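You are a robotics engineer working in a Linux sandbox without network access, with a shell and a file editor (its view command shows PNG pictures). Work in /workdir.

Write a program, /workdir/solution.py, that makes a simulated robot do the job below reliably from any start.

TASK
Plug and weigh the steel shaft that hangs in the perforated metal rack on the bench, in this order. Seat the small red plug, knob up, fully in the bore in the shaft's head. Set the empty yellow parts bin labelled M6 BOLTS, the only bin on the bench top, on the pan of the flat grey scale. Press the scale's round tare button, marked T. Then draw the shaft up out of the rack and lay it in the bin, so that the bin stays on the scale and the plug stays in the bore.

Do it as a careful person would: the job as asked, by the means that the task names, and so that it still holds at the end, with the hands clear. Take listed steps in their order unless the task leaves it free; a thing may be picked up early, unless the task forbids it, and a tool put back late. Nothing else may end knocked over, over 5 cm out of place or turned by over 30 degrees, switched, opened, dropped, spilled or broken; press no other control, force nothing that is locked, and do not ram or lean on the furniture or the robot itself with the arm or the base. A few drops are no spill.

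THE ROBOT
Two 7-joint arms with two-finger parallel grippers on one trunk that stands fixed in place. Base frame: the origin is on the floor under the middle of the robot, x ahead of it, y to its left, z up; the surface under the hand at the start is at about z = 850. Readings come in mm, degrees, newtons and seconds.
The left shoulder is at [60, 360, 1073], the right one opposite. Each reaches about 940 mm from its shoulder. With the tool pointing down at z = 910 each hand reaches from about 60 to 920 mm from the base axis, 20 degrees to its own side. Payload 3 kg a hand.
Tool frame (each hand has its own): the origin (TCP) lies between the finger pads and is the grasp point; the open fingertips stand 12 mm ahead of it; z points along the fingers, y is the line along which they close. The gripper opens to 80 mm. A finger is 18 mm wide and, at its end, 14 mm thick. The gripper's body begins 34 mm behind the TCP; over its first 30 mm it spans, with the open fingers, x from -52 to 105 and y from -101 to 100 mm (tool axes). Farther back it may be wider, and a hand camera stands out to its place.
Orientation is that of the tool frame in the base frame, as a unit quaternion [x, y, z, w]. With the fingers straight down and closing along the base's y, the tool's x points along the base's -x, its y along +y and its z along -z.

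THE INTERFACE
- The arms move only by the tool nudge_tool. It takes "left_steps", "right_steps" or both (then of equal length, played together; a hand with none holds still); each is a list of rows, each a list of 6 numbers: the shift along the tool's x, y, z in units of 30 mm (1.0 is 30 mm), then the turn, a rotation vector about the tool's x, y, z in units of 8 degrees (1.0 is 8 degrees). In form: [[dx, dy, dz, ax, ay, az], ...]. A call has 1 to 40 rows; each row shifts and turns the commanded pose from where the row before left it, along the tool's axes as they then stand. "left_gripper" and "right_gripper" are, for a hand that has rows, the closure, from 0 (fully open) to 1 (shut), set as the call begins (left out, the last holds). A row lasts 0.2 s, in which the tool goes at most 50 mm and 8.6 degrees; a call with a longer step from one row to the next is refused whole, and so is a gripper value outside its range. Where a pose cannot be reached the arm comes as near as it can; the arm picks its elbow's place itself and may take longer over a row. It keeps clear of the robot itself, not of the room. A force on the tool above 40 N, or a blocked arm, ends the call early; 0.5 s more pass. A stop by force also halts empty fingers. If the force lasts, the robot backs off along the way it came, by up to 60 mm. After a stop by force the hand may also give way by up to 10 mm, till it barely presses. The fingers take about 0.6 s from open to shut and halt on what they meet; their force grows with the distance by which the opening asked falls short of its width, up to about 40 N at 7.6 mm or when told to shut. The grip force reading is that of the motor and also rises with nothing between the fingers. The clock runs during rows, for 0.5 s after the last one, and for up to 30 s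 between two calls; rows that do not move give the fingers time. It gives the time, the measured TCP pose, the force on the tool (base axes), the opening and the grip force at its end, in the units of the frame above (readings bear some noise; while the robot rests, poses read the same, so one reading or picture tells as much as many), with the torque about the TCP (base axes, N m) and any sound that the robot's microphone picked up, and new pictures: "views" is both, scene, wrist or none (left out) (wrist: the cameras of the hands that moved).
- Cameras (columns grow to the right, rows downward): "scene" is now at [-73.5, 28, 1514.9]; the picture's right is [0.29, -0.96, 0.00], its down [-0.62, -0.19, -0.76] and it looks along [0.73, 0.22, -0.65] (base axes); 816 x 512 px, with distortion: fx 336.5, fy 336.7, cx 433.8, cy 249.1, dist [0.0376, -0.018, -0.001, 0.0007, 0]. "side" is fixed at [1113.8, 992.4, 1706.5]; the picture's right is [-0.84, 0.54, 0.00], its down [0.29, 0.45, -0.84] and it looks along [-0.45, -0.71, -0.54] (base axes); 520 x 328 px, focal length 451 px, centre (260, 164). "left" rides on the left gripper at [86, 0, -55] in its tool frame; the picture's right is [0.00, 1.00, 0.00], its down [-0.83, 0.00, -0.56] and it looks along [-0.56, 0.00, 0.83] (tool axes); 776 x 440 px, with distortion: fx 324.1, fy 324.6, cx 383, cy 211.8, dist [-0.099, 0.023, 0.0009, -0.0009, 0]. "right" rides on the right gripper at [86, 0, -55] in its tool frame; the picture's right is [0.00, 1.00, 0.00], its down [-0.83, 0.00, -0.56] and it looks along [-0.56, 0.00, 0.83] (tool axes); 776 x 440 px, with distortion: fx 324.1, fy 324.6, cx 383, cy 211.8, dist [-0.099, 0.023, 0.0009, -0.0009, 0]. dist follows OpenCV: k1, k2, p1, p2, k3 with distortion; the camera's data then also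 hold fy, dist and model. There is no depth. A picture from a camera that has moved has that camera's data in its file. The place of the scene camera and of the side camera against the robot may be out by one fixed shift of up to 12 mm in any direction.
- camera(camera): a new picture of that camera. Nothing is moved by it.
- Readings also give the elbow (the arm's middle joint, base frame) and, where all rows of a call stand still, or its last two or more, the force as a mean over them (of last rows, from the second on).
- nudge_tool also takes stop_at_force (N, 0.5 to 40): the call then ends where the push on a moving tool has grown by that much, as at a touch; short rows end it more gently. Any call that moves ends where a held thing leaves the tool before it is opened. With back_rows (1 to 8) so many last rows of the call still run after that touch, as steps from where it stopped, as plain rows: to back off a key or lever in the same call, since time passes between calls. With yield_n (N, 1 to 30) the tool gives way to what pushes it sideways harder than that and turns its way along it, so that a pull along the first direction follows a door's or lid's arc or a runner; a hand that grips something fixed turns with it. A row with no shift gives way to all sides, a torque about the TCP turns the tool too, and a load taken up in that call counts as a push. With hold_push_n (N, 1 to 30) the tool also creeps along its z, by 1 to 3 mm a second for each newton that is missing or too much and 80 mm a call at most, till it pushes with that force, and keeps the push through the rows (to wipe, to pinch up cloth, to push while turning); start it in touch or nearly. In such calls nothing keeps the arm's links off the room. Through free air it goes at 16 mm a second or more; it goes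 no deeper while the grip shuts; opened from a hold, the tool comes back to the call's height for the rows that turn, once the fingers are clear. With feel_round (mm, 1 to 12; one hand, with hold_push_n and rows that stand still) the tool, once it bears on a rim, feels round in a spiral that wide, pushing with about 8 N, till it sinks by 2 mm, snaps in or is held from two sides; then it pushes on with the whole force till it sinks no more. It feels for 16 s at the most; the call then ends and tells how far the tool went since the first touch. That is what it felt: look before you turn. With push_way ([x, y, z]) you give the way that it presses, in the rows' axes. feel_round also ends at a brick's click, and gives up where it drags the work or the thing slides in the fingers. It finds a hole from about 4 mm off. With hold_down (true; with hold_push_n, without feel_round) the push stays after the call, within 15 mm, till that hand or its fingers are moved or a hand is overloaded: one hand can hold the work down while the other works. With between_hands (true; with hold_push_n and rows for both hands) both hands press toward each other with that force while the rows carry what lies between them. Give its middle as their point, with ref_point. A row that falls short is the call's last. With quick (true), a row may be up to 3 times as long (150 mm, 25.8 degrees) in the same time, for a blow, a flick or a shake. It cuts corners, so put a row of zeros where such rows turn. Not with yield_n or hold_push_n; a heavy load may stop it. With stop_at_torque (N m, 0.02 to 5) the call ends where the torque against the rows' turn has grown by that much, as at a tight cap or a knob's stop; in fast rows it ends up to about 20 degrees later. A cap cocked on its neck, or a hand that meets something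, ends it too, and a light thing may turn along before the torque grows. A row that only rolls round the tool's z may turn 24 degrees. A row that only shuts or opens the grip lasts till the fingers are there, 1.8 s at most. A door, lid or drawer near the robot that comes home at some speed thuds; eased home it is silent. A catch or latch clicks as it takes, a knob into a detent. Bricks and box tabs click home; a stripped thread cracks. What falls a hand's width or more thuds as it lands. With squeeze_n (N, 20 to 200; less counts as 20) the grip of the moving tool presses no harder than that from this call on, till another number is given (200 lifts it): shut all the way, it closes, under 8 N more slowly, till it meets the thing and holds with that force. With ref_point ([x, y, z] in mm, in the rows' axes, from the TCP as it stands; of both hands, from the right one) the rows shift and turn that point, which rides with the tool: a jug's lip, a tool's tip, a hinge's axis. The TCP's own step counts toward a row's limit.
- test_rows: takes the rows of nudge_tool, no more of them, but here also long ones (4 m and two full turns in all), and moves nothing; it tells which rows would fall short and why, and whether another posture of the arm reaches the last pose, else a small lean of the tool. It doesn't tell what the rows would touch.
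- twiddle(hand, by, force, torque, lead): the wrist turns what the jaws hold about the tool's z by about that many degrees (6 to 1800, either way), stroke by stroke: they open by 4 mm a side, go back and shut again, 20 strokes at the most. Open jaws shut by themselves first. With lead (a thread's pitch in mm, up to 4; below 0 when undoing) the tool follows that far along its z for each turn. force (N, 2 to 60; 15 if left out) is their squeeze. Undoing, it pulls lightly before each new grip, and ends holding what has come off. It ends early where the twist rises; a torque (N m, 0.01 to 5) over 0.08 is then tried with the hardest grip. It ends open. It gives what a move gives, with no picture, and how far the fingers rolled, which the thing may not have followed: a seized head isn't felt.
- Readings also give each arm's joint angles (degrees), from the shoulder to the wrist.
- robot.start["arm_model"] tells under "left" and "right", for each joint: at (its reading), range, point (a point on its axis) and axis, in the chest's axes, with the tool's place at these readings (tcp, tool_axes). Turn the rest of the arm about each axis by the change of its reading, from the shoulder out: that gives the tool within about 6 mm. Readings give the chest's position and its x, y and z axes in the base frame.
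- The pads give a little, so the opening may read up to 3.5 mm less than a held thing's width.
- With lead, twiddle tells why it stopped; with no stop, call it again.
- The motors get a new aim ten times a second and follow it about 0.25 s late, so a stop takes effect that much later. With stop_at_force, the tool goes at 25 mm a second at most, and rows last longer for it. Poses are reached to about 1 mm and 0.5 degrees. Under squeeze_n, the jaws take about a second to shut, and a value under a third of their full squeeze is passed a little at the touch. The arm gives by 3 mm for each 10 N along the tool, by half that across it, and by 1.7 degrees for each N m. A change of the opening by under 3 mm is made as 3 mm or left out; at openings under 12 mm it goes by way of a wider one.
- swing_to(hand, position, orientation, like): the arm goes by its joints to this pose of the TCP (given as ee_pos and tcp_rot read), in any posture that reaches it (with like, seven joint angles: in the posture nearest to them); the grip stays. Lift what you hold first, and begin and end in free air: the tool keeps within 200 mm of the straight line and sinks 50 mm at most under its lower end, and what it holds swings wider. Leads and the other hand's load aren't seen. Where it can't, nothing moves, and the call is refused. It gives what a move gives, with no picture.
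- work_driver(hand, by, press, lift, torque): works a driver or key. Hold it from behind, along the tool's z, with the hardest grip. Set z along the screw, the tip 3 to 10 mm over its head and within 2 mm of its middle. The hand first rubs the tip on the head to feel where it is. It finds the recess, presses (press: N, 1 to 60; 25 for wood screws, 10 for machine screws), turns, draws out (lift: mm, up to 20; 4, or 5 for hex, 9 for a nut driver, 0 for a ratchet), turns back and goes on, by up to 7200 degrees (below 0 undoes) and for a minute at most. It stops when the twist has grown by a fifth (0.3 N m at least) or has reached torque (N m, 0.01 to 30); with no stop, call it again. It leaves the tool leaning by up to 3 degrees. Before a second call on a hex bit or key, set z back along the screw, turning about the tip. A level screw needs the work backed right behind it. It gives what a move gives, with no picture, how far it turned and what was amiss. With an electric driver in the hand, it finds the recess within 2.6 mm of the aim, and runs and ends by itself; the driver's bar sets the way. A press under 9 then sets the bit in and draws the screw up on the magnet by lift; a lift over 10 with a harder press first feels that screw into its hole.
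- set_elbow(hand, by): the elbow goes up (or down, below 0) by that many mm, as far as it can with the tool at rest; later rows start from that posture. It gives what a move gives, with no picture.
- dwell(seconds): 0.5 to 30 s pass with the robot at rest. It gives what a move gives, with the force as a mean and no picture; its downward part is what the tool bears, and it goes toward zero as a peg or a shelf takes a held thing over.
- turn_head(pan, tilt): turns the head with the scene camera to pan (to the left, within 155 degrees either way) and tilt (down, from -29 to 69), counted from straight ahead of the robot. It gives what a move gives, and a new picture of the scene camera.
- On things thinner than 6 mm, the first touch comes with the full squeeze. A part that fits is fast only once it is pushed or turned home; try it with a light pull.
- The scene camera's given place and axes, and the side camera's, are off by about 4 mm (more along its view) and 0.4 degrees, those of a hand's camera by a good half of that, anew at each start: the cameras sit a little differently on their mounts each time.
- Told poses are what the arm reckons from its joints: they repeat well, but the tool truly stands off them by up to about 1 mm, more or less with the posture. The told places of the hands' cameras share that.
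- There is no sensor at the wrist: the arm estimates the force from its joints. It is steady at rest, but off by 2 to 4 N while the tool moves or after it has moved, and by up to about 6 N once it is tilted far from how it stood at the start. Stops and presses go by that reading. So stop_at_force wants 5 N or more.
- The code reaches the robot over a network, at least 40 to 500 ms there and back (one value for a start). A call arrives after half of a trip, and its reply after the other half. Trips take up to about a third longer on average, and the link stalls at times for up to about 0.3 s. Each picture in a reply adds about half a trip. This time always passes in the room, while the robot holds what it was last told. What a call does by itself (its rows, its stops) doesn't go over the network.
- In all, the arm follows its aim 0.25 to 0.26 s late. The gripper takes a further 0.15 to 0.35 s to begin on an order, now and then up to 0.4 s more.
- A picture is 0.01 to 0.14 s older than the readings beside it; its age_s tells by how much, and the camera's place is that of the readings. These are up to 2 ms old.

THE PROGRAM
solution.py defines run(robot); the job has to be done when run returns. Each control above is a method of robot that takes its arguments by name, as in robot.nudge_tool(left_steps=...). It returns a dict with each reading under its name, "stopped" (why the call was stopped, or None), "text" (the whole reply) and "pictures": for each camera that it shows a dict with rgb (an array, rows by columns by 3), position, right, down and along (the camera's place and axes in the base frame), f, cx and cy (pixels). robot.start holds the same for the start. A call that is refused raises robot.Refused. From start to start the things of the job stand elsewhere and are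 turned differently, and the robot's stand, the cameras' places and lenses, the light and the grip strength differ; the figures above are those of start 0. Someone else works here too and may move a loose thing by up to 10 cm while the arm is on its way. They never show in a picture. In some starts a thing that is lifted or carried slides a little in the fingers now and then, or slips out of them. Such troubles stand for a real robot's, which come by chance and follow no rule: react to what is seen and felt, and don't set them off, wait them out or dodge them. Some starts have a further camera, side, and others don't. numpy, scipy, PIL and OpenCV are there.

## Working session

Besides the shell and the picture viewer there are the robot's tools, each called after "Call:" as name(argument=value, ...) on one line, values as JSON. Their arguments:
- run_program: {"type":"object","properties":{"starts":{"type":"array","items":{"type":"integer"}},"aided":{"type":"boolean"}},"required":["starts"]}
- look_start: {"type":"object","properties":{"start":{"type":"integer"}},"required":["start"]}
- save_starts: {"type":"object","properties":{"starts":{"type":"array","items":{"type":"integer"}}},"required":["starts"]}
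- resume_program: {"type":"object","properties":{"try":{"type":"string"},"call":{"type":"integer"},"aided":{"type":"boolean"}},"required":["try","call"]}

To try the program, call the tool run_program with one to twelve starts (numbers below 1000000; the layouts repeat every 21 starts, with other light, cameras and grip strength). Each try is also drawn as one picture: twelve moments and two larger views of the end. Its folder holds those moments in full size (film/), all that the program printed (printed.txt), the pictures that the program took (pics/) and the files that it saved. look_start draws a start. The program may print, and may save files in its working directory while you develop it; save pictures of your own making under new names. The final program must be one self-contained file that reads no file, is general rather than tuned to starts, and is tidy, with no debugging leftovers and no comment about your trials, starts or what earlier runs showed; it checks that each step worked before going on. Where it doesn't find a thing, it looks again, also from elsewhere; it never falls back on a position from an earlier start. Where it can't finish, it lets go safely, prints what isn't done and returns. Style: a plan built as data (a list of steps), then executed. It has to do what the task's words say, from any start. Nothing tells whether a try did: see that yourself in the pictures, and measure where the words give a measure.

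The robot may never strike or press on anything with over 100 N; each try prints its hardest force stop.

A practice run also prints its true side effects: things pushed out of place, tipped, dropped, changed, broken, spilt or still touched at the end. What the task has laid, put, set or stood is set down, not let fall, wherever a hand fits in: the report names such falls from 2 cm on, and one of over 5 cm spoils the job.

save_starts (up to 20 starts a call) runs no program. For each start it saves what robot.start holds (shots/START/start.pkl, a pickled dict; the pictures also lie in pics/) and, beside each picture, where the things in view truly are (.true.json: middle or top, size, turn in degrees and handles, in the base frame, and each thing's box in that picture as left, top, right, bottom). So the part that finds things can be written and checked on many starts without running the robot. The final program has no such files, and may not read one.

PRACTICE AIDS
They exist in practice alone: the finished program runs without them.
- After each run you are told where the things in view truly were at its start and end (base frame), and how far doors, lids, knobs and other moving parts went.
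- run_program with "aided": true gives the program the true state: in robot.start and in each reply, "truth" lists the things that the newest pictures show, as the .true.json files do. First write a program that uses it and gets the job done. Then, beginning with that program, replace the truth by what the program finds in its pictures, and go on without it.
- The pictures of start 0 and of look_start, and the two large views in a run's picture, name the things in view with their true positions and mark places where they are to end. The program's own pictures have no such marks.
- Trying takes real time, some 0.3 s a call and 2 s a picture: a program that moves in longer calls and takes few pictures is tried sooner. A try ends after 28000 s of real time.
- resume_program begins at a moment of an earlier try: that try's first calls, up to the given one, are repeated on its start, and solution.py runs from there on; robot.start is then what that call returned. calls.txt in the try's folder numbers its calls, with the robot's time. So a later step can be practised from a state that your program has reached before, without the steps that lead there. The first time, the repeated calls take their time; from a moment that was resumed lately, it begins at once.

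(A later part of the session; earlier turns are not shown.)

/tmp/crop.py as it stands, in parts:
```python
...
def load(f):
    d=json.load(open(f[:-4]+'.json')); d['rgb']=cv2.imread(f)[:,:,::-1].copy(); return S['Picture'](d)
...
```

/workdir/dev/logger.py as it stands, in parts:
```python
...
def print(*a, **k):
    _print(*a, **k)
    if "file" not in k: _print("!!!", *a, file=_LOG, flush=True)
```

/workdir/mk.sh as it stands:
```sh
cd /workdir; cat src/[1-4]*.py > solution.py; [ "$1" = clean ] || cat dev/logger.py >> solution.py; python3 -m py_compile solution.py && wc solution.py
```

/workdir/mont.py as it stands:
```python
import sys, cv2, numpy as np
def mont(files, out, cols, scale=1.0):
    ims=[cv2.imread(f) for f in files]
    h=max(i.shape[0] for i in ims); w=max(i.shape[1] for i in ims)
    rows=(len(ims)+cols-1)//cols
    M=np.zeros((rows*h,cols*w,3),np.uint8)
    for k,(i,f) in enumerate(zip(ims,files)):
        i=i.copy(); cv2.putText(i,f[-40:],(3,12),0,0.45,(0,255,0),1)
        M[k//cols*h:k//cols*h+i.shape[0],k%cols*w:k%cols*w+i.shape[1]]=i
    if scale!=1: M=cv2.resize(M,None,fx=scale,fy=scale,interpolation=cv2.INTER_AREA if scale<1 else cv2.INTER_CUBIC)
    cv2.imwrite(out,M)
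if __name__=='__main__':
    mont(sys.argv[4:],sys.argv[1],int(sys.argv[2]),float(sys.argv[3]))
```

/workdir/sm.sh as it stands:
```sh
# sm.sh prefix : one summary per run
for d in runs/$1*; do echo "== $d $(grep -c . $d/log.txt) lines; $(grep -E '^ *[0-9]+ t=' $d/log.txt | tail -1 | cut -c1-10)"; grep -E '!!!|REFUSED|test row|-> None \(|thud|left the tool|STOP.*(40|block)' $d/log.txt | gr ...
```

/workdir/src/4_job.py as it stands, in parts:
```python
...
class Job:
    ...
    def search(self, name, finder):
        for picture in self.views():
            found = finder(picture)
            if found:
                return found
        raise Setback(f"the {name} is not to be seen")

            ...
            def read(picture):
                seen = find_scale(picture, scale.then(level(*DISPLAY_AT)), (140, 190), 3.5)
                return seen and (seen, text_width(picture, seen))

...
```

Call:
run_program(starts=[3000,3001,3002,3003,3004,3005,3006,3007,3008,3009,3010,3011])

```text
start 3000: the program ran to its end; ended at 571 s after 305 calls; force stops 0; side effects: none; picture: runs/050_start3000/film.png
truly, at the start (base frame, mm): red bore plug middle [368.0, -259.0, 867.0], turned 34.0 degrees; shaft bore at A4 top [600.0, 282.0, 999.0], turned -90.0 degrees; yellow parts bin middle [409.0, 344.0, 893.0], turned 21.0 degrees; kitchen scale pan top [423.0, 70.0, 868.0], turned -90.0 degrees; kitchen scale tare button middle [319.0, 15.0, 869.0], slid to -0.0 (shut 0.0, open 2.0); steel shaft middle [600.0, 282.0, 948.0], turned -16.0 degrees; kitchen scale middle [405.0, 70.0, 859.0], turned -90.0 degrees; clamp wedge bolt middle [770.0, 640.0, 1138.0], slid to 0.0 (shut 0.0, open 72.0)
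truly, at the end (base frame, mm): red bore plug middle [529.0, 132.0, 1005.0], turned 74.0 degrees; shaft bore at A4 top [501.0, 134.0, 976.0], turned -70.0 degrees; yellow parts bin middle [433.0, 90.0, 911.0], turned -3.0 degrees; kitchen scale pan top [423.0, 71.0, 868.0], turned -90.0 degrees; kitchen scale tare button middle [318.0, 16.0, 869.0], slid to -0.0 (shut 0.0, open 2.0); steel shaft middle [465.0, 136.0, 940.0], turned 18.0 degrees
truly, parts that move: kitchen scale tare button slides from 0 (shut) to 2 (open) mm: -0 at the start, -0 to 1.6 on the way, -0 at the end; clamp wedge bolt slides from 0 (shut) to 72 (open) mm: 0 at the start, 0 to 0 on the way, 0 at the end; right bench drawer slides from 0 (shut) to 340 (open) mm: 0 at the start, 0 to 0 on the way, 0 at the end; left bench drawer slides from 0 (shut) to 340 (open) mm: 0 at the start, 0 to 0 on the way, 0 at the end
lay the shaft in the bin: the fingers have no good hold of the shaft
lay the shaft in the bin: the plugged shaft is neither in the rack nor in the bin
lay the shaft in the bin: the plugged shaft is neither in the rack nor in the bin
lay the shaft in the bin: the plugged shaft is neither in the rack nor in the bin
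lay the shaft in the bin: the plugged shaft is neither in the rack nor in the bin
lay the shaft in the bin: the plugged shaft is neither in the rack nor in the bin
lay the shaft in the bin: the plugged shaft is neither in the rack nor in the bin
lay the shaft in the bin: the plugged shaft is neither in the rack nor in the bin
lay the shaft in the bin: the plugged shaft is neither in the rack nor in the bin
lay the shaft in the bin: the plugged shaft is neither in the rack nor in the bin
lay the shaft in the bin: the plugged shaft is neither in the rack nor in the bin
lay the shaft in the bin: the plugged shaft is neither in the rack nor in the bin
Not done: lay the shaft in the bin

start 3001: the program ran to its end; ended at 217 s after 117 calls; force stops 0; side effects: none; picture: runs/050_start3001/film.png
truly, at the start (base frame, mm): red bore plug middle [371.0, -447.0, 867.0], turned 56.0 degrees; shaft bore at A4 top [600.0, 82.0, 999.0], turned -90.0 degrees; yellow parts bin middle [415.0, 344.0, 893.0], turned -23.0 degrees; kitchen scale pan top [423.0, -130.0, 868.0], turned -90.0 degrees; kitchen scale tare button middle [319.0, -185.0, 869.0], slid to -0.0 (shut 0.0, open 2.0); steel shaft middle [600.0, 82.0, 948.0], turned -16.0 degrees; clamp wedge bolt middle [770.0, 440.0, 1138.0], slid to 0.0 (shut 0.0, open 72.0); kitchen scale middle [405.0, -130.0, 859.0], turned -90.0 degrees
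truly, at the end (base frame, mm): red bore plug middle [430.0, -222.0, 899.0], turned -1.0 degrees; shaft bore at A4 top [430.0, -181.0, 895.0], turned 178.0 degrees; yellow parts bin middle [435.0, -129.0, 911.0], turned 0.0 degrees; kitchen scale pan top [423.0, -130.0, 868.0], turned -90.0 degrees; kitchen scale tare button middle [319.0, -185.0, 869.0], slid to -0.0 (shut 0.0, open 2.0); steel shaft middle [429.0, -130.0, 889.0], turned -170.0 degrees
truly, parts that move: kitchen scale tare button slides from 0 (shut) to 2 (open) mm: -0 at the start, -0 to 1.7 on the way, -0 at the end; clamp wedge bolt slides from 0 (shut) to 72 (open) mm: 0 at the start, 0 to 0 on the way, 0 at the end; right bench drawer slides from 0 (shut) to 340 (open) mm: 0 at the start, 0 to 0 on the way, 0 at the end; leak tester start button slides from 0 (shut) to 4 (open) mm: -0 at the start, -0 to -0 on the way, -0 at the end; leak tester power switch turns from 0 (shut) to 90 (open) degrees: 0 at the start, 0 to 0 on the way, 0 at the end; left bench drawer slides from 0 (shut) to 340 (open) mm: 0 at the start, 0 to 0 on the way, 0 at the end
Done.

start 3002: the program ran to its end; ended at 213 s after 110 calls; force stops 0; side effects: none; picture: runs/050_start3002/film.png
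truly, at the start (base frame, mm): red bore plug middle [565.0, -291.0, 867.0], turned 41.0 degrees; shaft bore at A4 top [800.0, 82.0, 999.0], turned -90.0 degrees; yellow parts bin middle [605.0, 248.0, 893.0], turned 79.0 degrees; kitchen scale pan top [623.0, -130.0, 868.0], turned -90.0 degrees; kitchen scale tare button middle [519.0, -185.0, 869.0], slid to -0.0 (shut 0.0, open 2.0); steel shaft middle [800.0, 82.0, 948.0], turned -16.0 degrees; kitchen scale middle [605.0, -130.0, 859.0], turned -90.0 degrees; clamp wedge bolt middle [970.0, 440.0, 1138.0], slid to 0.0 (shut 0.0, open 72.0)
truly, at the end (base frame, mm): red bore plug middle [619.0, -224.0, 899.0], turned -11.0 degrees; shaft bore at A4 top [619.0, -183.0, 895.0], turned -179.0 degrees; yellow parts bin middle [631.0, -123.0, 911.0], turned 1.0 degrees; kitchen scale pan top [623.0, -130.0, 868.0], turned -90.0 degrees; kitchen scale tare button middle [519.0, -185.0, 869.0], slid to -0.0 (shut 0.0, open 2.0); steel shaft middle [619.0, -132.0, 890.0], turned -153.0 degrees
truly, parts that move: kitchen scale tare button slides from 0 (shut) to 2 (open) mm: -0 at the start, -0 to 1.6 on the way, -0 at the end; clamp wedge bolt slides from 0 (shut) to 72 (open) mm: 0 at the start, 0 to 0 on the way, 0 at the end; right bench drawer slides from 0 (shut) to 340 (open) mm: 0 at the start, 0 to 0 on the way, 0 at the end; left bench drawer slides from 0 (shut) to 340 (open) mm: 0 at the start, 0 to 0 on the way, 0 at the end; leak tester start button slides from 0 (shut) to 4 (open) mm: -0 at the start, -0 to -0 on the way, -0 at the end
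Done.

start 3003: the program ran to its end; ended at 232 s after 116 calls; force stops 0; side effects: none; picture: runs/050_start3003/film.png
truly, at the start (base frame, mm): red bore plug middle [637.0, -281.0, 867.0], turned -26.0 degrees; shaft bore at A4 top [800.0, 182.0, 999.0], turned -90.0 degrees; yellow parts bin middle [603.0, 330.0, 893.0], turned 172.0 degrees; kitchen scale pan top [623.0, -30.0, 868.0], turned -90.0 degrees; kitchen scale tare button middle [519.0, -85.0, 869.0], slid to -0.0 (shut 0.0, open 2.0); steel shaft middle [800.0, 182.0, 948.0], turned -16.0 degrees; kitchen scale middle [605.0, -30.0, 859.0], turned -90.0 degrees
truly, at the end (base frame, mm): red bore plug middle [625.0, 62.0, 899.0], turned 8.0 degrees; shaft bore at A4 top [625.0, 22.0, 895.0], turned -2.0 degrees; yellow parts bin middle [633.0, -36.0, 911.0], turned 180.0 degrees; kitchen scale pan top [623.0, -30.0, 868.0], turned -90.0 degrees; kitchen scale tare button middle [519.0, -85.0, 869.0], slid to -0.0 (shut 0.0, open 2.0); steel shaft middle [625.0, -29.0, 889.0], turned 9.0 degrees
truly, parts that move: kitchen scale tare button slides from 0 (shut) to 2 (open) mm: -0 at the start, -0 to 1.7 on the way, -0 at the end; clamp wedge bolt slides from 0 (shut) to 72 (open) mm: 0 at the start, 0 to 0 on the way, 0 at the end; right bench drawer slides from 0 (shut) to 340 (open) mm: 0 at the start, 0 to 0 on the way, 0 at the end; left bench drawer slides from 0 (shut) to 340 (open) mm: 0 at the start, 0 to 0 on the way, 0 at the end; leak tester start button slides from 0 (shut) to 4 (open) mm: -0 at the start, -0 to -0 on the way, -0 at the end
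set the bin on the scale: the fingers have no good hold of the bin
Done.

start 3004: the program ran to its end; ended at 195 s after 97 calls; force stops 0; side effects: none; picture: runs/050_start3004/film.png
truly, at the start (base frame, mm): red bore plug middle [459.0, -862.0, 867.0], turned 50.0 degrees; shaft bore at A4 top [550.0, -368.0, 999.0], turned -90.0 degrees; yellow parts bin middle [350.0, -124.0, 893.0], turned -71.0 degrees; kitchen scale pan top [373.0, -580.0, 868.0], turned -90.0 degrees; kitchen scale tare button middle [269.0, -635.0, 869.0], slid to -0.0 (shut 0.0, open 2.0); steel shaft middle [550.0, -368.0, 948.0], turned -16.0 degrees; clamp wedge bolt middle [720.0, -10.0, 1138.0], slid to 0.0 (shut 0.0, open 72.0); red sealing clamp middle [791.0, 100.0, 1232.0], turned to 100.0 degrees (shut 0.0, open 100.0); leak tester start button middle [510.0, 128.0, 886.0], slid to -0.0 (shut 0.0, open 4.0); kitchen scale middle [355.0, -580.0, 859.0], turned -90.0 degrees
truly, at the end (base frame, mm): red bore plug middle [373.0, -491.0, 899.0], turned -179.0 degrees; shaft bore at A4 top [374.0, -532.0, 895.0], turned -3.0 degrees; yellow parts bin middle [388.0, -586.0, 911.0], turned -179.0 degrees; kitchen scale pan top [373.0, -580.0, 868.0], turned -90.0 degrees; kitchen scale tare button middle [269.0, -635.0, 869.0], slid to -0.0 (shut 0.0, open 2.0); steel shaft middle [376.0, -583.0, 890.0], turned 5.0 degrees
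truly, parts that move: kitchen scale tare button slides from 0 (shut) to 2 (open) mm: -0 at the start, -0 to 1.7 on the way, -0 at the end; clamp wedge bolt slides from 0 (shut) to 72 (open) mm: 0 at the start, 0 to 0 on the way, 0 at the end; red sealing clamp turns from 0 (shut) to 100 (open) degrees: 100 at the start, 100 to 100 on the way, 100 at the end; leak tester start button slides from 0 (shut) to 4 (open) mm: -0 at the start, -0 to -0 on the way, -0 at the end; right bench drawer slides from 0 (shut) to 340 (open) mm: 0 at the start, 0 to 0 on the way, 0 at the end; leak tester power switch turns from 0 (shut) to 90 (open) degrees: 0 at the start, 0 to 0 on the way, 0 at the end; left bench drawer slides from 0 (shut) to 340 (open) mm: 0 at the start, 0 to 0 on the way, 0 at the end
Done.

start 3005: the program ran to its end; ended at 245 s after 125 calls; force stops 0; side effects: none; picture: runs/050_start3005/film.png
truly, at the start (base frame, mm): red bore plug middle [495.0, -231.0, 867.0], turned 2.0 degrees; shaft bore at A4 top [650.0, 232.0, 999.0], turned -90.0 degrees; yellow parts bin middle [454.0, 274.0, 893.0], turned -3.0 degrees; kitchen scale pan top [473.0, 20.0, 868.0], turned -90.0 degrees; kitchen scale tare button middle [369.0, -35.0, 869.0], slid to -0.0 (shut 0.0, open 2.0); steel shaft middle [650.0, 232.0, 948.0], turned -16.0 degrees; kitchen scale middle [455.0, 20.0, 859.0], turned -90.0 degrees
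truly, at the end (base frame, mm): red bore plug middle [481.0, -68.0, 900.0], turned -1.0 degrees; shaft bore at A4 top [479.0, -28.0, 895.0], turned -179.0 degrees; yellow parts bin middle [481.0, 29.0, 911.0], turned 2.0 degrees; kitchen scale pan top [473.0, 20.0, 868.0], turned -90.0 degrees; kitchen scale tare button middle [369.0, -35.0, 869.0], slid to -0.0 (shut 0.0, open 2.0); steel shaft middle [477.0, 23.0, 889.0], turned -168.0 degrees
truly, parts that move: kitchen scale tare button slides from 0 (shut) to 2 (open) mm: -0 at the start, -0 to 1.6 on the way, -0 at the end; clamp wedge bolt slides from 0 (shut) to 72 (open) mm: 0 at the start, 0 to 0 on the way, 0 at the end; right bench drawer slides from 0 (shut) to 340 (open) mm: 0 at the start, 0 to 0 on the way, 0 at the end; left bench drawer slides from 0 (shut) to 340 (open) mm: 0 at the start, 0 to 0 on the way, 0 at the end
set the bin on the scale: the fingers have no good hold of the bin
Done.

start 3006: the program ran to its end; ended at 450 s after 236 calls; force stops 0; side effects: none; picture: runs/050_start3006/film.png
truly, at the start (base frame, mm): red bore plug middle [509.0, -323.0, 867.0], turned -33.0 degrees; shaft bore at A4 top [700.0, 282.0, 999.0], turned -90.0 degrees; yellow parts bin middle [522.0, 392.0, 893.0], turned 25.0 degrees; kitchen scale pan top [523.0, 70.0, 868.0], turned -90.0 degrees; kitchen scale tare button middle [419.0, 15.0, 869.0], slid to -0.0 (shut 0.0, open 2.0); steel shaft middle [700.0, 282.0, 948.0], turned -16.0 degrees; clamp wedge bolt middle [870.0, 640.0, 1138.0], slid to 0.0 (shut 0.0, open 72.0); kitchen scale middle [505.0, 70.0, 859.0], turned -90.0 degrees
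truly, at the end (base frame, mm): red bore plug middle [523.0, -28.0, 899.0], turned -7.0 degrees; shaft bore at A4 top [522.0, 13.0, 895.0], turned 179.0 degrees; yellow parts bin middle [526.0, 72.0, 911.0], turned 2.0 degrees; kitchen scale pan top [523.0, 70.0, 868.0], turned -90.0 degrees; kitchen scale tare button middle [419.0, 15.0, 869.0], slid to -0.0 (shut 0.0, open 2.0); steel shaft middle [521.0, 63.0, 889.0], turned -170.0 degrees
truly, parts that move: kitchen scale tare button slides from 0 (shut) to 2 (open) mm: -0 at the start, -0 to 1.6 on the way, -0 at the end; clamp wedge bolt slides from 0 (shut) to 72 (open) mm: 0 at the start, 0 to 0 on the way, 0 at the end; right bench drawer slides from 0 (shut) to 340 (open) mm: 0 at the start, 0 to 0 on the way, 0 at the end; left bench drawer slides from 0 (shut) to 340 (open) mm: 0 at the start, 0 to 0 on the way, 0 at the end; leak tester start button slides from 0 (shut) to 4 (open) mm: -0 at the start, -0 to -0 on the way, -0 at the end; leak tester power switch turns from 0 (shut) to 90 (open) degrees: 0 at the start, 0 to 0 on the way, 0 at the end
seat the plug in the shaft's bore: the fingers have no good hold of the plug
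set the bin on the scale: the fingers have no good hold of the bin
set the bin on the scale: the fingers have no good hold of the bin
Done.

start 3007: the program ran to its end; ended at 319 s after 156 calls; force stops 0; side effects: none; picture: runs/050_start3007/film.png
truly, at the start (base frame, mm): red bore plug middle [766.0, -382.0, 867.0], turned -24.0 degrees; shaft bore at A4 top [900.0, 182.0, 999.0], turned -90.0 degrees; yellow parts bin middle [663.0, 310.0, 893.0], turned 5.0 degrees; kitchen scale pan top [723.0, -30.0, 868.0], turned -90.0 degrees; kitchen scale tare button middle [619.0, -85.0, 869.0], slid to -0.0 (shut 0.0, open 2.0); steel shaft middle [900.0, 182.0, 948.0], turned -16.0 degrees; kitchen scale middle [705.0, -30.0, 859.0], turned -90.0 degrees
truly, at the end (base frame, mm): red bore plug middle [725.0, 64.0, 899.0], turned 18.0 degrees; shaft bore at A4 top [725.0, 23.0, 895.0], turned -5.0 degrees; yellow parts bin middle [736.0, -33.0, 911.0], turned -180.0 degrees; kitchen scale pan top [723.0, -30.0, 868.0], turned -90.0 degrees; kitchen scale tare button middle [619.0, -85.0, 869.0], slid to -0.0 (shut 0.0, open 2.0); steel shaft middle [725.0, -28.0, 890.0], turned 4.0 degrees
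truly, parts that move: kitchen scale tare button slides from 0 (shut) to 2 (open) mm: -0 at the start, -0 to 1.6 on the way, -0 at the end; clamp wedge bolt slides from 0 (shut) to 72 (open) mm: 0 at the start, 0 to 0 on the way, 0 at the end; right bench drawer slides from 0 (shut) to 340 (open) mm: 0 at the start, 0 to 0 on the way, 0 at the end; left bench drawer slides from 0 (shut) to 340 (open) mm: 0 at the start, 0 to 0 on the way, 0 at the end; leak tester start button slides from 0 (shut) to 4 (open) mm: -0 at the start, -0 to -0 on the way, -0 at the end; leak tester power switch turns from 0 (shut) to 90 (open) degrees: 0 at the start, 0 to 0 on the way, 0 at the end
set the bin on the scale: the fingers have no good hold of the bin
Done.

start 3008: the program ran to its end; ended at 220 s after 113 calls; force stops 0; side effects: none; picture: runs/050_start3008/film.png
truly, at the start (base frame, mm): red bore plug middle [418.0, -255.0, 867.0], turned -40.0 degrees; shaft bore at A4 top [600.0, 82.0, 999.0], turned -90.0 degrees; yellow parts bin middle [418.0, 252.0, 893.0], turned -150.0 degrees; kitchen scale pan top [423.0, -130.0, 868.0], turned -90.0 degrees; kitchen scale tare button middle [319.0, -185.0, 869.0], slid to -0.0 (shut 0.0, open 2.0); steel shaft middle [600.0, 82.0, 948.0], turned -16.0 degrees; clamp wedge bolt middle [770.0, 440.0, 1138.0], slid to 0.0 (shut 0.0, open 72.0); red sealing clamp middle [841.0, 550.0, 1232.0], turned to 100.0 degrees (shut 0.0, open 100.0); kitchen scale middle [405.0, -130.0, 859.0], turned -90.0 degrees
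truly, at the end (base frame, mm): red bore plug middle [418.0, -35.0, 899.0], turned 3.0 degrees; shaft bore at A4 top [419.0, -76.0, 895.0], turned -1.0 degrees; yellow parts bin middle [429.0, -127.0, 911.0], turned -179.0 degrees; kitchen scale pan top [423.0, -130.0, 868.0], turned -90.0 degrees; kitchen scale tare button middle [319.0, -185.0, 869.0], slid to -0.0 (shut 0.0, open 2.0); steel shaft middle [420.0, -127.0, 889.0], turned 10.0 degrees
truly, parts that move: kitchen scale tare button slides from 0 (shut) to 2 (open) mm: -0 at the start, -0 to 1.7 on the way, -0 at the end; clamp wedge bolt slides from 0 (shut) to 72 (open) mm: 0 at the start, 0 to 0 on the way, 0 at the end; red sealing clamp turns from 0 (shut) to 100 (open) degrees: 100 at the start, 100 to 100 on the way, 100 at the end; right bench drawer slides from 0 (shut) to 340 (open) mm: 0 at the start, 0 to 0 on the way, 0 at the end; leak tester start button slides from 0 (shut) to 4 (open) mm: -0 at the start, -0 to -0 on the way, -0 at the end; left bench drawer slides from 0 (shut) to 340 (open) mm: 0 at the start, 0 to 0 on the way, 0 at the end
Done.

start 3009: the program ran to its end; ended at 204 s after 105 calls; force stops 0; side effects: none; picture: runs/050_start3009/film.png
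truly, at the start (base frame, mm): red bore plug middle [561.0, -355.0, 867.0], turned -44.0 degrees; shaft bore at A4 top [800.0, 182.0, 999.0], turned -90.0 degrees; yellow parts bin middle [575.0, 433.0, 893.0], turned 103.0 degrees; kitchen scale pan top [623.0, -30.0, 868.0], turned -90.0 degrees; kitchen scale tare button middle [519.0, -85.0, 869.0], slid to -0.0 (shut 0.0, open 2.0); steel shaft middle [800.0, 182.0, 948.0], turned -16.0 degrees; kitchen scale middle [605.0, -30.0, 859.0], turned -90.0 degrees
truly, at the end (base frame, mm): red bore plug middle [624.0, -120.0, 899.0], turned -175.0 degrees; shaft bore at A4 top [624.0, -79.0, 895.0], turned 177.0 degrees; yellow parts bin middle [634.0, -24.0, 911.0], turned 0.0 degrees; kitchen scale pan top [623.0, -30.0, 868.0], turned -90.0 degrees; kitchen scale tare button middle [519.0, -85.0, 869.0], slid to -0.0 (shut 0.0, open 2.0); steel shaft middle [625.0, -28.0, 889.0], turned -171.0 degrees
truly, parts that move: kitchen scale tare button slides from 0 (shut) to 2 (open) mm: -0 at the start, -0 to 1.7 on the way, -0 at the end; clamp wedge bolt slides from 0 (shut) to 72 (open) mm: 0 at the start, 0 to 0 on the way, 0 at the end; right bench drawer slides from 0 (shut) to 340 (open) mm: 0 at the start, 0 to 0 on the way, 0 at the end; leak tester start button slides from 0 (shut) to 4 (open) mm: -0 at the start, -0 to -0 on the way, -0 at the end; leak tester power switch turns from 0 (shut) to 90 (open) degrees: 0 at the start, 0 to 0 on the way, 0 at the end; left bench drawer slides from 0 (shut) to 340 (open) mm: 0 at the start, 0 to 0 on the way, 0 at the end
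Done.

start 3010: the program ran to its end; ended at 280 s after 148 calls; force stops 0; side effects: none; picture: runs/050_start3010/film.png
truly, at the start (base frame, mm): red bore plug middle [768.0, -379.0, 867.0], turned 122.0 degrees; shaft bore at A4 top [900.0, 182.0, 999.0], turned -90.0 degrees; yellow parts bin middle [716.0, 215.0, 893.0], turned -19.0 degrees; kitchen scale pan top [723.0, -30.0, 868.0], turned -90.0 degrees; kitchen scale tare button middle [619.0, -85.0, 869.0], slid to -0.0 (shut 0.0, open 2.0); steel shaft middle [900.0, 182.0, 948.0], turned -16.0 degrees; kitchen scale middle [705.0, -30.0, 859.0], turned -90.0 degrees
truly, at the end (base frame, mm): red bore plug middle [724.0, 57.0, 899.0], turned -167.0 degrees; shaft bore at A4 top [724.0, 17.0, 895.0], turned -3.0 degrees; yellow parts bin middle [733.0, -33.0, 911.0], turned 180.0 degrees; kitchen scale pan top [723.0, -30.0, 868.0], turned -90.0 degrees; kitchen scale tare button middle [619.0, -85.0, 869.0], slid to -0.0 (shut 0.0, open 2.0); steel shaft middle [723.0, -34.0, 889.0], turned 9.0 degrees
truly, parts that move: kitchen scale tare button slides from 0 (shut) to 2 (open) mm: -0 at the start, -0 to 1.6 on the way, -0 at the end; clamp wedge bolt slides from 0 (shut) to 72 (open) mm: 0 at the start, 0 to 0 on the way, 0 at the end; right bench drawer slides from 0 (shut) to 340 (open) mm: 0 at the start, 0 to 0 on the way, 0 at the end; left bench drawer slides from 0 (shut) to 340 (open) mm: 0 at the start, 0 to 0 on the way, 0 at the end; leak tester start button slides from 0 (shut) to 4 (open) mm: -0 at the start, -0 to -0 on the way, -0 at the end
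Done.

start 3011: the program ran to its end; ended at 281 s after 147 calls; force stops 0; side effects: none; picture: runs/050_start3011/film.png
truly, at the start (base frame, mm): red bore plug middle [506.0, -214.0, 867.0], turned -104.0 degrees; shaft bore at A4 top [800.0, 282.0, 999.0], turned -90.0 degrees; yellow parts bin middle [609.0, 309.0, 893.0], turned -152.0 degrees; kitchen scale pan top [623.0, 70.0, 868.0], turned -90.0 degrees; kitchen scale tare button middle [519.0, 15.0, 869.0], slid to -0.0 (shut 0.0, open 2.0); steel shaft middle [800.0, 282.0, 948.0], turned -16.0 degrees; kitchen scale middle [605.0, 70.0, 859.0], turned -90.0 degrees
truly, at the end (base frame, mm): red bore plug middle [621.0, 161.0, 900.0], turned -6.0 degrees; shaft bore at A4 top [621.0, 120.0, 895.0], turned -2.0 degrees; yellow parts bin middle [631.0, 65.0, 911.0], turned 179.0 degrees; kitchen scale pan top [623.0, 70.0, 868.0], turned -90.0 degrees; kitchen scale tare button middle [519.0, 15.0, 869.0], slid to -0.0 (shut 0.0, open 2.0); steel shaft middle [622.0, 70.0, 889.0], turned 10.0 degrees
truly, parts that move: kitchen scale tare button slides from 0 (shut) to 2 (open) mm: -0 at the start, -0 to 1.6 on the way, -0 at the end; right bench drawer slides from 0 (shut) to 340 (open) mm: 0 at the start, 0 to 0 on the way, 0 at the end; clamp wedge bolt slides from 0 (shut) to 72 (open) mm: 0 at the start, 0 to 0 on the way, 0 at the end
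seat the plug in the shaft's bore: the fingers have no good hold of the plug
Done.
```

```bash
cd /workdir && grep -n "no good hold of the shaft" -B14 -A22 runs/050_start3000/log.txt | sed -E 's/ \|J[^|]*\|//' | cut -c1-240; ls runs/050_start3000/pics | grep png | sed -n 14,34p | tr '\n' ' '; ls runs/050_start3000/film
```

```text
119- 86 t=169 travel>travel>swing l [ 269.3  360.9 1682.1] F[ 1.5  1.6 -1.3] g50.1 dJ0
120- 87 t=170 travel>travel>swing r [ 352.3   87.6 1153.9] F[-1.8  1.7  0.9] g79.8 dJ3
121- 88 t=170 close_up>inspect>picture camera {'camera': 'right'}
122-        share 0.92/0.65
123-      find_bin -> [433.8  74.7 868. ] yaw -89.6 (0.1s)
124- 89 t=173 travel>travel>swing l [ 194.4  199.6 1681.7] F[ 1.6  0.8 -3.5] g50.1 dJ2
125- 90 t=176 travel>travel>swing r [ 529.2  278.4 1104.8] F[-1.8  1.7  0. ] g79.8 dJ1
126- 91 t=176 lay_shaft>begin>can_follow test ok
127- 92 t=176 attempt>lay_shaft>picture camera {'camera': 'right'}
128- 93 t=178 attempt>lay_shaft>move r [ 564.3  280.6 1039.7] F[-2.   1.2 -1.5] g79.8
129- 94 t=180 attempt>lay_shaft>feel r [ 593.7  284.4 1021.1] F[-2.9  1.4 -1.5] g79.8
130- 95 t=182 lay_shaft>grasp>grip r [ 594.4  283.3 1021.3] F[-3.2 -0.5 -1.4] g43.2
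131- 96 t=184 lay_shaft>carry>move r [ 593.3  284.  1169.5] F[-3.4  0.3 -9.4] g42.6
132- 97 t=188 lay_shaft>carry>move r [ 420.5  147.7 1065.5] F[ -2.8   1.7 -11.4] g37.6
133:!!! lay the shaft in the bin: the fingers have no good hold of the shaft
134- 98 t=189 attempt>make_safe>grip r [ 420.5  147.7 1065.5] F[ -2.9   1.6 -11.4] g37.6
135- 99 t=191 _run_code>attempt>make_safe r [ 421.7  148.2 1093.2] F[-3.   1.7 -1.6] g13.7 STOP stopped in row 3 (right hand): the held thing left the tool; the commanded pose is now the measured one
136-100 t=200 make_safe>settle>feel r [ 508.8  216.  1053.6] F[-3.3  1.9 -1.7] g0.0
137-101 t=209 make_safe>settle>feel r [ 591.   280.5 1016.6] F[-1.3  1.5 -1.1] g0.0
138-102 t=211 make_safe>release>grip r [ 591.   280.5 1016.7] F[-1.3  1.5 -1.1] g25.1
139-103 t=213 attempt>make_safe>rise r [ 590.7  281.  1098.2] F[-2.6  1.8 -0.4] g25.1
140-      choose(114) -> ('right', 19, 'azimuth=-10 spin=180 early=0') (1.2s)
141-104 t=216 travel>travel>swing l [ 270.2  360.5 1681.2] F[ 1.8  1.5 -1.1] g50.1 dJ0
142-105 t=219 travel>travel>swing r [ 433.1   70.  1168.3] F[ 1.1 -2.1  1.7] g25.1 dJ1
143-106 t=219 close_up>inspect>picture camera {'camera': 'right'}
144-        share 0.93/0.65
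145-      find_bin -> [435.8  88.8 868. ] yaw -93.2 (0.1s)
146-107 t=222 travel>travel>swing l [ 210.1  213.  1681.3] F[-0.2  1.  -4.9] g50.1 dJ0
147-108 t=224 travel>travel>swing r [ 529.7  295.9 1104.3] F[-2.1  0.9  1.1] g25.1 dJ1
148-109 t=224 lay_shaft>begin>can_follow test ok
149-110 t=224 attempt>lay_shaft>picture camera {'camera': 'right'}
150-111 t=228 travel>travel>swing l [ 269.8  360.3 1681.4] F[ 0.7  1.1 -1.3] g50.1 dJ0
151-112 t=230 travel>travel>swing r [ 536.2  259.  1175.7] F[-2.1  1.7 -0.7] g25.1 dJ2
152-113 t=230 lay_shaft>inspect>picture camera {'camera': 'right'}
153-      find_bore -> None (0.0s)
154-114 t=233 travel>swing>swing r [ 586.  -142.1 1521.9] F[-1.3  2.1 -0.7] g25.1 dJ0
155-115 t=235 travel>travel>swing r [ 269.7 -359.8 1681.7] F[-1.3  1.9 -1.2] g25.1 dJ1
059_right.png 064_left.png 072_right.png 089_left.png 091_left.png 108_right.png 112_right.png 116_right.png 133_right.png 138_right.png 141_right.png 146_left.png 147_left.png 149_left.png 156_right.png 159_right.png 164_left.png 166_left.png 167_left.png 169_left.png 176_right.png 00_0s.png
01_22s.png
02_56s.png
03_79s.png
04_106s.png
05_135s.png
06_180s.png
07_235s.png
08_293s.png
09_363s.png
10_479s.png
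11_571s.png
```

View /workdir/runs/050_start3000/film.png

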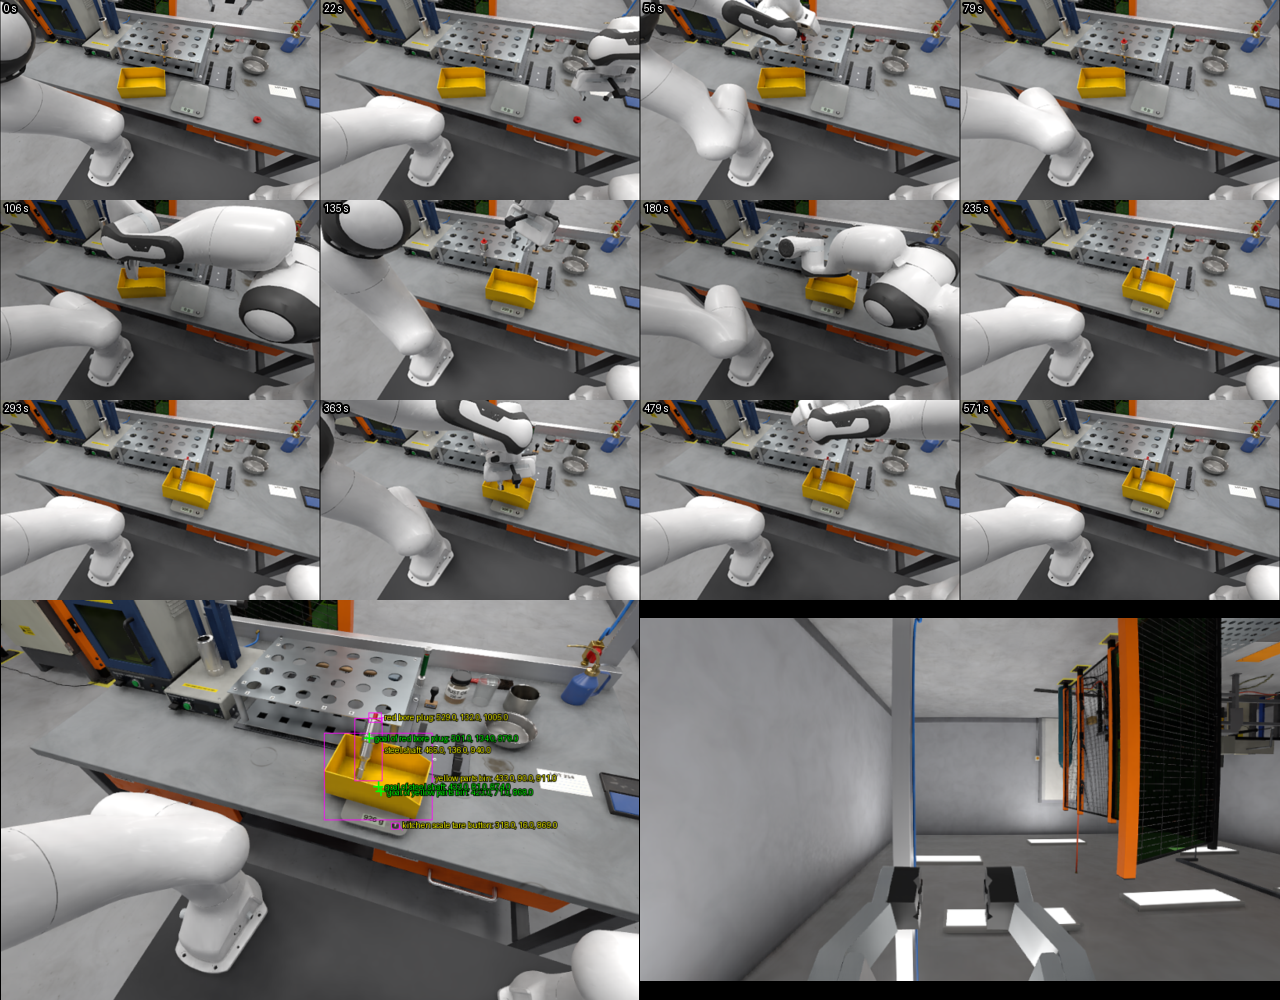

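```bash
cd /workdir && cat > /tmp/gaps.py <<'E'
import re,glob,json,numpy as np
T={}
for i in range(21):
    for f in glob.glob(f'shots/{i}/pics/*.true.json'):
        for t in json.load(open(f))['things']:
            if t['name']=='steel shaft': T[i]=np.array(t['centre'][:2])
rows=[]
for d in sorted(glob.glob('runs/0[2-5]*/log.txt')):
    run=int(d[5:8]); s=int(re.search(r'start(\d+)',d).group(1))
    if run<25: continue
    L=open(d).read().split('\n'); 
    for k,l in enumerate(L):
        if 'lay_shaft>grasp>grip' in l:
            P=lambda l:np.array([float(x) for x in re.search(r' [lr] \[([^\]]*)\]',l).group(1).split()])
            prev=[x for x in L[k-4:k] if 'lay_shaft>move' in x]
            if not prev: continue
            p=P(l); dirn=(p-P(prev[-1]))[:2]; dirn/=np.linalg.norm(dirn)
            off=(p[:2]-T[s%21]); a=off@dirn; b=off@[-dirn[1],dirn[0]]
            g=[]; zt=None
            for x in L[k:k+14]:
                if '!!!' in x or 'release' in x: break
                m=re.search(r' g([\d.]+)',x)
                if m and 't=' in x: g.append(float(m.group(1)))
                if 'settle>feel' in x and zt is None: zt=P(x)[2]
            rows.append((a,b,p[2],zt or 0,g,d[5:-8]))
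rows.sort(key=lambda r:r[0])
a=np.array([r[0] for r in rows]); print(len(rows),a.mean(),a.std(),np.std([r[1] for r in rows]))
for r in rows:
    g=[x for x in r[4] if x>1]
    if r in rows[:14] or r in rows[-5:] or max(g)-min(g)>0.45 or (r[3] and abs(r[3]-1035.3)>2.5): print('%5.1f %5.1f %6.1f %6.1f'%r[:4],r[4],r[5])
E
python3 /tmp/gaps.py; grep -n "find_plug_on_shaft\|find_bore" runs/050_start3000/log.txt | head -5
```

```text
159 -2.677884127591676 1.6990138317434764 1.1423368634440987
 -7.0   1.4 1022.8 1036.6 [43.2, 43.2, 43.2, 43.2, 43.2, 43.2, 43.0, 43.0] 044_start2023
 -6.8  -0.7 1021.8 1035.5 [43.2, 43.2, 43.2, 43.2, 43.2, 43.2, 43.2, 43.2, 43.2] 044_start2018
 -5.9   0.7 1022.1 1042.2 [43.4, 43.1, 43.1, 43.1, 43.1, 43.1, 43.1, 43.1, 43.1] 035_start63
 -5.5  -0.7 1022.2    0.0 [43.2] 034_start19
 -5.5  -0.4 1021.9 1034.6 [43.4, 43.4, 43.4, 43.4, 43.4, 43.4, 43.3] 049_start10
 -5.5   1.8 1021.3    0.0 [43.2, 42.6, 37.6] 050_start3000
 -5.4   0.1 1022.2 1035.3 [43.2, 43.2, 43.2, 43.2, 43.2, 43.2, 43.2, 43.2, 43.2] 028_start37
 -5.4  -2.0 1022.0    0.0 [43.2, 0.0] 034_start10
 -5.4  -0.1 1021.9 1035.3 [43.4, 43.4, 43.4, 43.4, 43.4, 43.4, 43.2, 43.2, 43.2] 041_start2006
 -5.3  -0.1 1021.9 1034.8 [43.2, 43.2, 43.2, 43.2, 43.2, 43.2, 43.2, 43.2, 43.2] 042_start16
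 -5.3   0.3 1022.2    0.0 [43.3, 0.0] 034_start10
 -5.3   0.7 1022.4 1035.7 [43.1, 43.1, 43.1, 43.1, 43.1, 43.1, 43.1, 43.1, 43.1] 028_start34
 -5.2  -2.0 1022.5 1035.3 [43.5, 43.5, 43.5, 43.5, 43.5, 43.5, 43.5, 43.5, 43.5] 032_start46
 -5.2  -0.3 1021.7 1041.3 [43.2, 43.2, 43.2, 43.2, 43.2, 43.2] 034_start10
 -5.0  -0.8 1022.4 1038.0 [43.2, 43.2, 43.2, 43.2, 43.2, 43.2, 43.2, 43.2] 041_start2009
 -4.6   0.4 1022.4 1041.1 [43.4, 43.4, 43.4, 43.4, 43.4, 43.4, 43.4, 43.4] 031_start85
 -4.6  -0.3 1022.3 1037.9 [43.5, 43.5, 43.2, 43.2, 43.2, 43.2, 43.2, 43.2, 43.2] 027_start27
 -4.3   0.6 1022.3 1030.6 [43.5, 43.2, 43.2, 43.2, 43.2, 43.2, 43.2, 43.2, 43.2] 027_start31
 -4.2  -1.4 1022.6 1038.0 [43.2, 43.2, 43.2, 43.2, 43.2, 43.2, 43.2, 43.2, 43.2] 034_start10
 -4.2  -0.2 1023.0 1042.1 [43.2, 43.2, 43.2, 43.2, 43.2, 43.2, 43.2, 43.2] 026_start13
 -3.8  -1.7 1022.9 1039.3 [43.4, 43.4, 43.4, 43.4, 43.4, 43.4, 43.4] 049_start15
 -3.4   2.0 1022.1 1040.4 [43.5, 43.5, 43.2, 43.2, 43.2, 43.2, 43.2, 43.2] 042_start14
 -3.1  -0.5 1022.5 1043.8 [43.1, 42.8, 43.1, 43.1, 43.1, 43.1, 43.1, 43.1] 046_start12
 -2.8  -0.9 1022.1 1039.9 [43.2, 43.2, 43.2, 43.2, 43.2, 43.2, 43.2, 43.2] 045_start7
 -2.8   1.5 1022.2    0.0 [43.2, 23.0] 042_start14
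 -2.8  -2.2 1022.2 1040.6 [43.4, 43.4, 43.3, 43.3, 43.3, 43.3, 43.3, 43.3] 041_start2005
 -2.2   1.9 1022.8 1042.0 [43.5, 43.5, 43.2, 43.2, 43.2, 43.2, 43.2, 43.2] 042_start9
 -2.2  -0.5 1022.3 1043.9 [43.5, 43.2, 43.2, 43.2, 43.2, 43.2, 43.2] 045_start7
 -2.2  -0.9 1023.7 1043.2 [43.5, 43.2, 43.2, 43.2, 43.2, 43.2, 43.2, 43.2] 042_start7
 -2.1   0.2 1022.0 1038.9 [43.5, 43.5, 43.0, 43.0, 43.0, 43.0, 43.0, 43.0, 43.0] 026_start16
 -1.8  -0.4 1022.7 1040.6 [43.4, 43.4, 43.2, 43.2, 43.2, 43.2, 43.2, 43.2] 050_start3011
 -1.6   1.2 1022.6 1038.4 [43.5, 43.5, 43.5, 43.5, 43.5, 43.5, 43.5, 43.5, 43.3] 050_start3004
 -1.4  -1.3 1023.2 1041.6 [43.2, 43.2, 43.2, 43.2, 43.2, 43.2, 43.2, 43.2] 046_start20
 -1.3  -0.1 1022.6 1039.1 [43.4, 43.4, 43.1, 43.2, 43.2, 43.2, 43.2, 43.2, 43.2] 028_start45
 -1.0   1.4 1022.1 1041.2 [43.1, 42.9, 43.1, 43.1, 43.1, 43.1, 43.1, 43.1] 035_start60
 -0.9   2.3 1022.5 1042.8 [43.5, 43.2, 43.2, 43.2, 43.2, 43.2, 43.2, 43.2, 43.2] 027_start24
 -0.8  -0.1 1022.3 1038.4 [43.5, 43.5, 43.5, 43.5, 43.5, 43.5, 43.5, 43.5, 43.5] 045_start1
 -0.6  -0.2 1021.5 1038.1 [43.5, 43.2, 43.2, 43.2, 43.2, 43.2, 43.2, 43.2, 43.2] 050_start3007
 -0.2   1.7 1022.5 1045.1 [43.5, 43.5, 43.2, 43.2, 43.2, 43.2, 43.2, 43.2] 046_start9
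  0.2  -1.1 1022.6 1030.4 [43.2, 43.2, 43.2, 43.2, 43.2, 43.2, 43.2, 43.2, 43.2] 046_start25
  0.6   1.1 1022.1 1035.0 [43.3, 43.3, 43.3, 43.3, 43.3, 43.3, 43.3, 43.3, 43.3] 045_start2
  0.6   2.4 1022.7 1037.7 [43.4, 43.4, 43.4, 43.2, 43.2, 43.2, 43.2, 43.2, 43.2] 027_start22
  0.8  -1.8 1021.8    0.0 [43.2, 0.0] 046_start25
  1.0  -0.2 1022.2 1037.8 [43.3, 43.3, 43.3, 43.3, 43.3, 43.3] 045_start2
  1.0  -0.1 1022.7    0.0 [43.3, 43.3, 43.3] 045_start2
11:      find_bore -> [ 603.   281.1 1038. ] yaw 0.0 (0.1s)
29:      find_bore -> [ 597.6  283.9 1038. ] yaw 0.0 (0.0s)
58:      find_plug_on_shaft -> [ 596.4  284.1 1021.5] yaw 0.0 (0.3s)
153:      find_bore -> None (0.0s)
183:      find_bore -> None (0.0s)
```

```bash
cd /workdir && cat > solution.py <<'E'
def run(robot):
    for cam in ("right", "scene"):
        r = robot.camera(camera=cam)
    print(r["right_ee_pos"], r["right_finger_gap"], r["right_force"], r["right_moment"])
    for t in r.get("truth") or []:
        if "shaft" in t["name"] or "plug" in t["name"] or "bin" in t["name"]:
            print({k: v for k, v in t.items() if k not in ("box", "size")})
E
sed -n 93,99p runs/050_start3000/calls.txt
```

```text
93 177.7 s nudge_tool
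94 180.1 s nudge_tool
95 182.4 s nudge_tool
96 184.4 s nudge_tool
97 187.7 s nudge_tool
98 189.4 s nudge_tool
99 191.3 s nudge_tool
```

Call:
resume_program(try="050_start3000", call=96, aided=true)

```text
start 3000: the program crashed; ended at 185 s after 2 calls; force stops 0; side effects: bench shaft is still touched; picture: runs/051_start3000/film.png
truly, at the start (base frame, mm): red bore plug middle [368.0, -259.0, 867.0], turned 34.0 degrees; shaft bore at A4 top [600.0, 282.0, 999.0], turned -90.0 degrees; yellow parts bin middle [409.0, 344.0, 893.0], turned 21.0 degrees; kitchen scale pan top [423.0, 70.0, 868.0], turned -90.0 degrees; kitchen scale tare button middle [319.0, 15.0, 869.0], slid to -0.0 (shut 0.0, open 2.0); steel shaft middle [600.0, 282.0, 948.0], turned -16.0 degrees; kitchen scale middle [405.0, 70.0, 859.0], turned -90.0 degrees; clamp wedge bolt middle [770.0, 640.0, 1138.0], slid to 0.0 (shut 0.0, open 72.0)
truly, at the end (base frame, mm): red bore plug middle [605.0, 285.0, 1184.0], turned 43.0 degrees; shaft bore at A4 top [602.0, 285.0, 1143.0], turned -88.0 degrees; yellow parts bin middle [432.0, 74.0, 911.0], turned 1.0 degrees; kitchen scale pan top [423.0, 70.0, 868.0], turned -90.0 degrees; kitchen scale tare button middle [319.0, 15.0, 869.0], slid to -0.0 (shut 0.0, open 2.0); steel shaft middle [598.0, 285.0, 1092.0], turned -14.0 degrees; clamp wedge bolt middle [770.0, 640.0, 1138.0], slid to 0.0 (shut 0.0, open 72.0); kitchen scale middle [405.0, 70.0, 859.0], turned -90.0 degrees
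truly, parts that move: kitchen scale tare button slides from 0 (shut) to 2 (open) mm: -0 at the start, -0 to 1.6 on the way, -0 at the end; clamp wedge bolt slides from 0 (shut) to 72 (open) mm: 0 at the start, 0 to 0 on the way, 0 at the end; right bench drawer slides from 0 (shut) to 340 (open) mm: 0 at the start, 0 to 0 on the way, 0 at the end; left bench drawer slides from 0 (shut) to 340 (open) mm: 0 at the start, 0 to 0 on the way, 0 at the end
Traceback (most recent call last):
  File "solution.py", line 4, in run
    print(r["right_ee_pos"], r["right_finger_gap"], r["right_force"], r["right_moment"])
          ~^^^^^^^^^^^^^^^^
KeyError: 'right_ee_pos'
```

Call:
resume_program(try="050_start3000", call=97, aided=true)

```text
start 3000: the program crashed; ended at 188 s after 2 calls; force stops 0; side effects: bench shaft is still touched; picture: runs/052_start3000/film.png
truly, at the start (base frame, mm): red bore plug middle [368.0, -259.0, 867.0], turned 34.0 degrees; shaft bore at A4 top [600.0, 282.0, 999.0], turned -90.0 degrees; yellow parts bin middle [409.0, 344.0, 893.0], turned 21.0 degrees; kitchen scale pan top [423.0, 70.0, 868.0], turned -90.0 degrees; kitchen scale tare button middle [319.0, 15.0, 869.0], slid to -0.0 (shut 0.0, open 2.0); steel shaft middle [600.0, 282.0, 948.0], turned -16.0 degrees; kitchen scale middle [405.0, 70.0, 859.0], turned -90.0 degrees; clamp wedge bolt middle [770.0, 640.0, 1138.0], slid to 0.0 (shut 0.0, open 72.0)
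truly, at the end (base frame, mm): red bore plug middle [428.0, 149.0, 1082.0], turned 40.0 degrees; yellow parts bin middle [432.0, 74.0, 911.0], turned 1.0 degrees; kitchen scale tare button middle [319.0, 15.0, 869.0], slid to -0.0 (shut 0.0, open 2.0); steel shaft middle [426.0, 149.0, 991.0], turned -17.0 degrees; kitchen scale middle [405.0, 70.0, 859.0], turned -90.0 degrees
truly, parts that move: kitchen scale tare button slides from 0 (shut) to 2 (open) mm: -0 at the start, -0 to -0 on the way, -0 at the end; clamp wedge bolt slides from 0 (shut) to 72 (open) mm: 0 at the start, 0 to 0 on the way, 0 at the end
Traceback (most recent call last):
  File "solution.py", line 4, in run
    print(r["right_ee_pos"], r["right_finger_gap"], r["right_force"], r["right_moment"])
          ~^^^^^^^^^^^^^^^^
KeyError: 'right_ee_pos'
```

```bash
cd /workdir && sh mk.sh >/dev/null; ls runs/051_start3000/pics runs/052_start3000/pics | grep -v json | tr '\n' ' '; python3 mont.py /tmp/m.png 2 0.8 $(ls runs/051_start3000/pics/*right.png | tail -1) $(ls runs/052_start3000/pics/*right.png | tail -1)
```

```text
runs/051_start3000/pics: 124_right.png 125_scene.png  runs/052_start3000/pics: 126_right.png 127_scene.png 
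```

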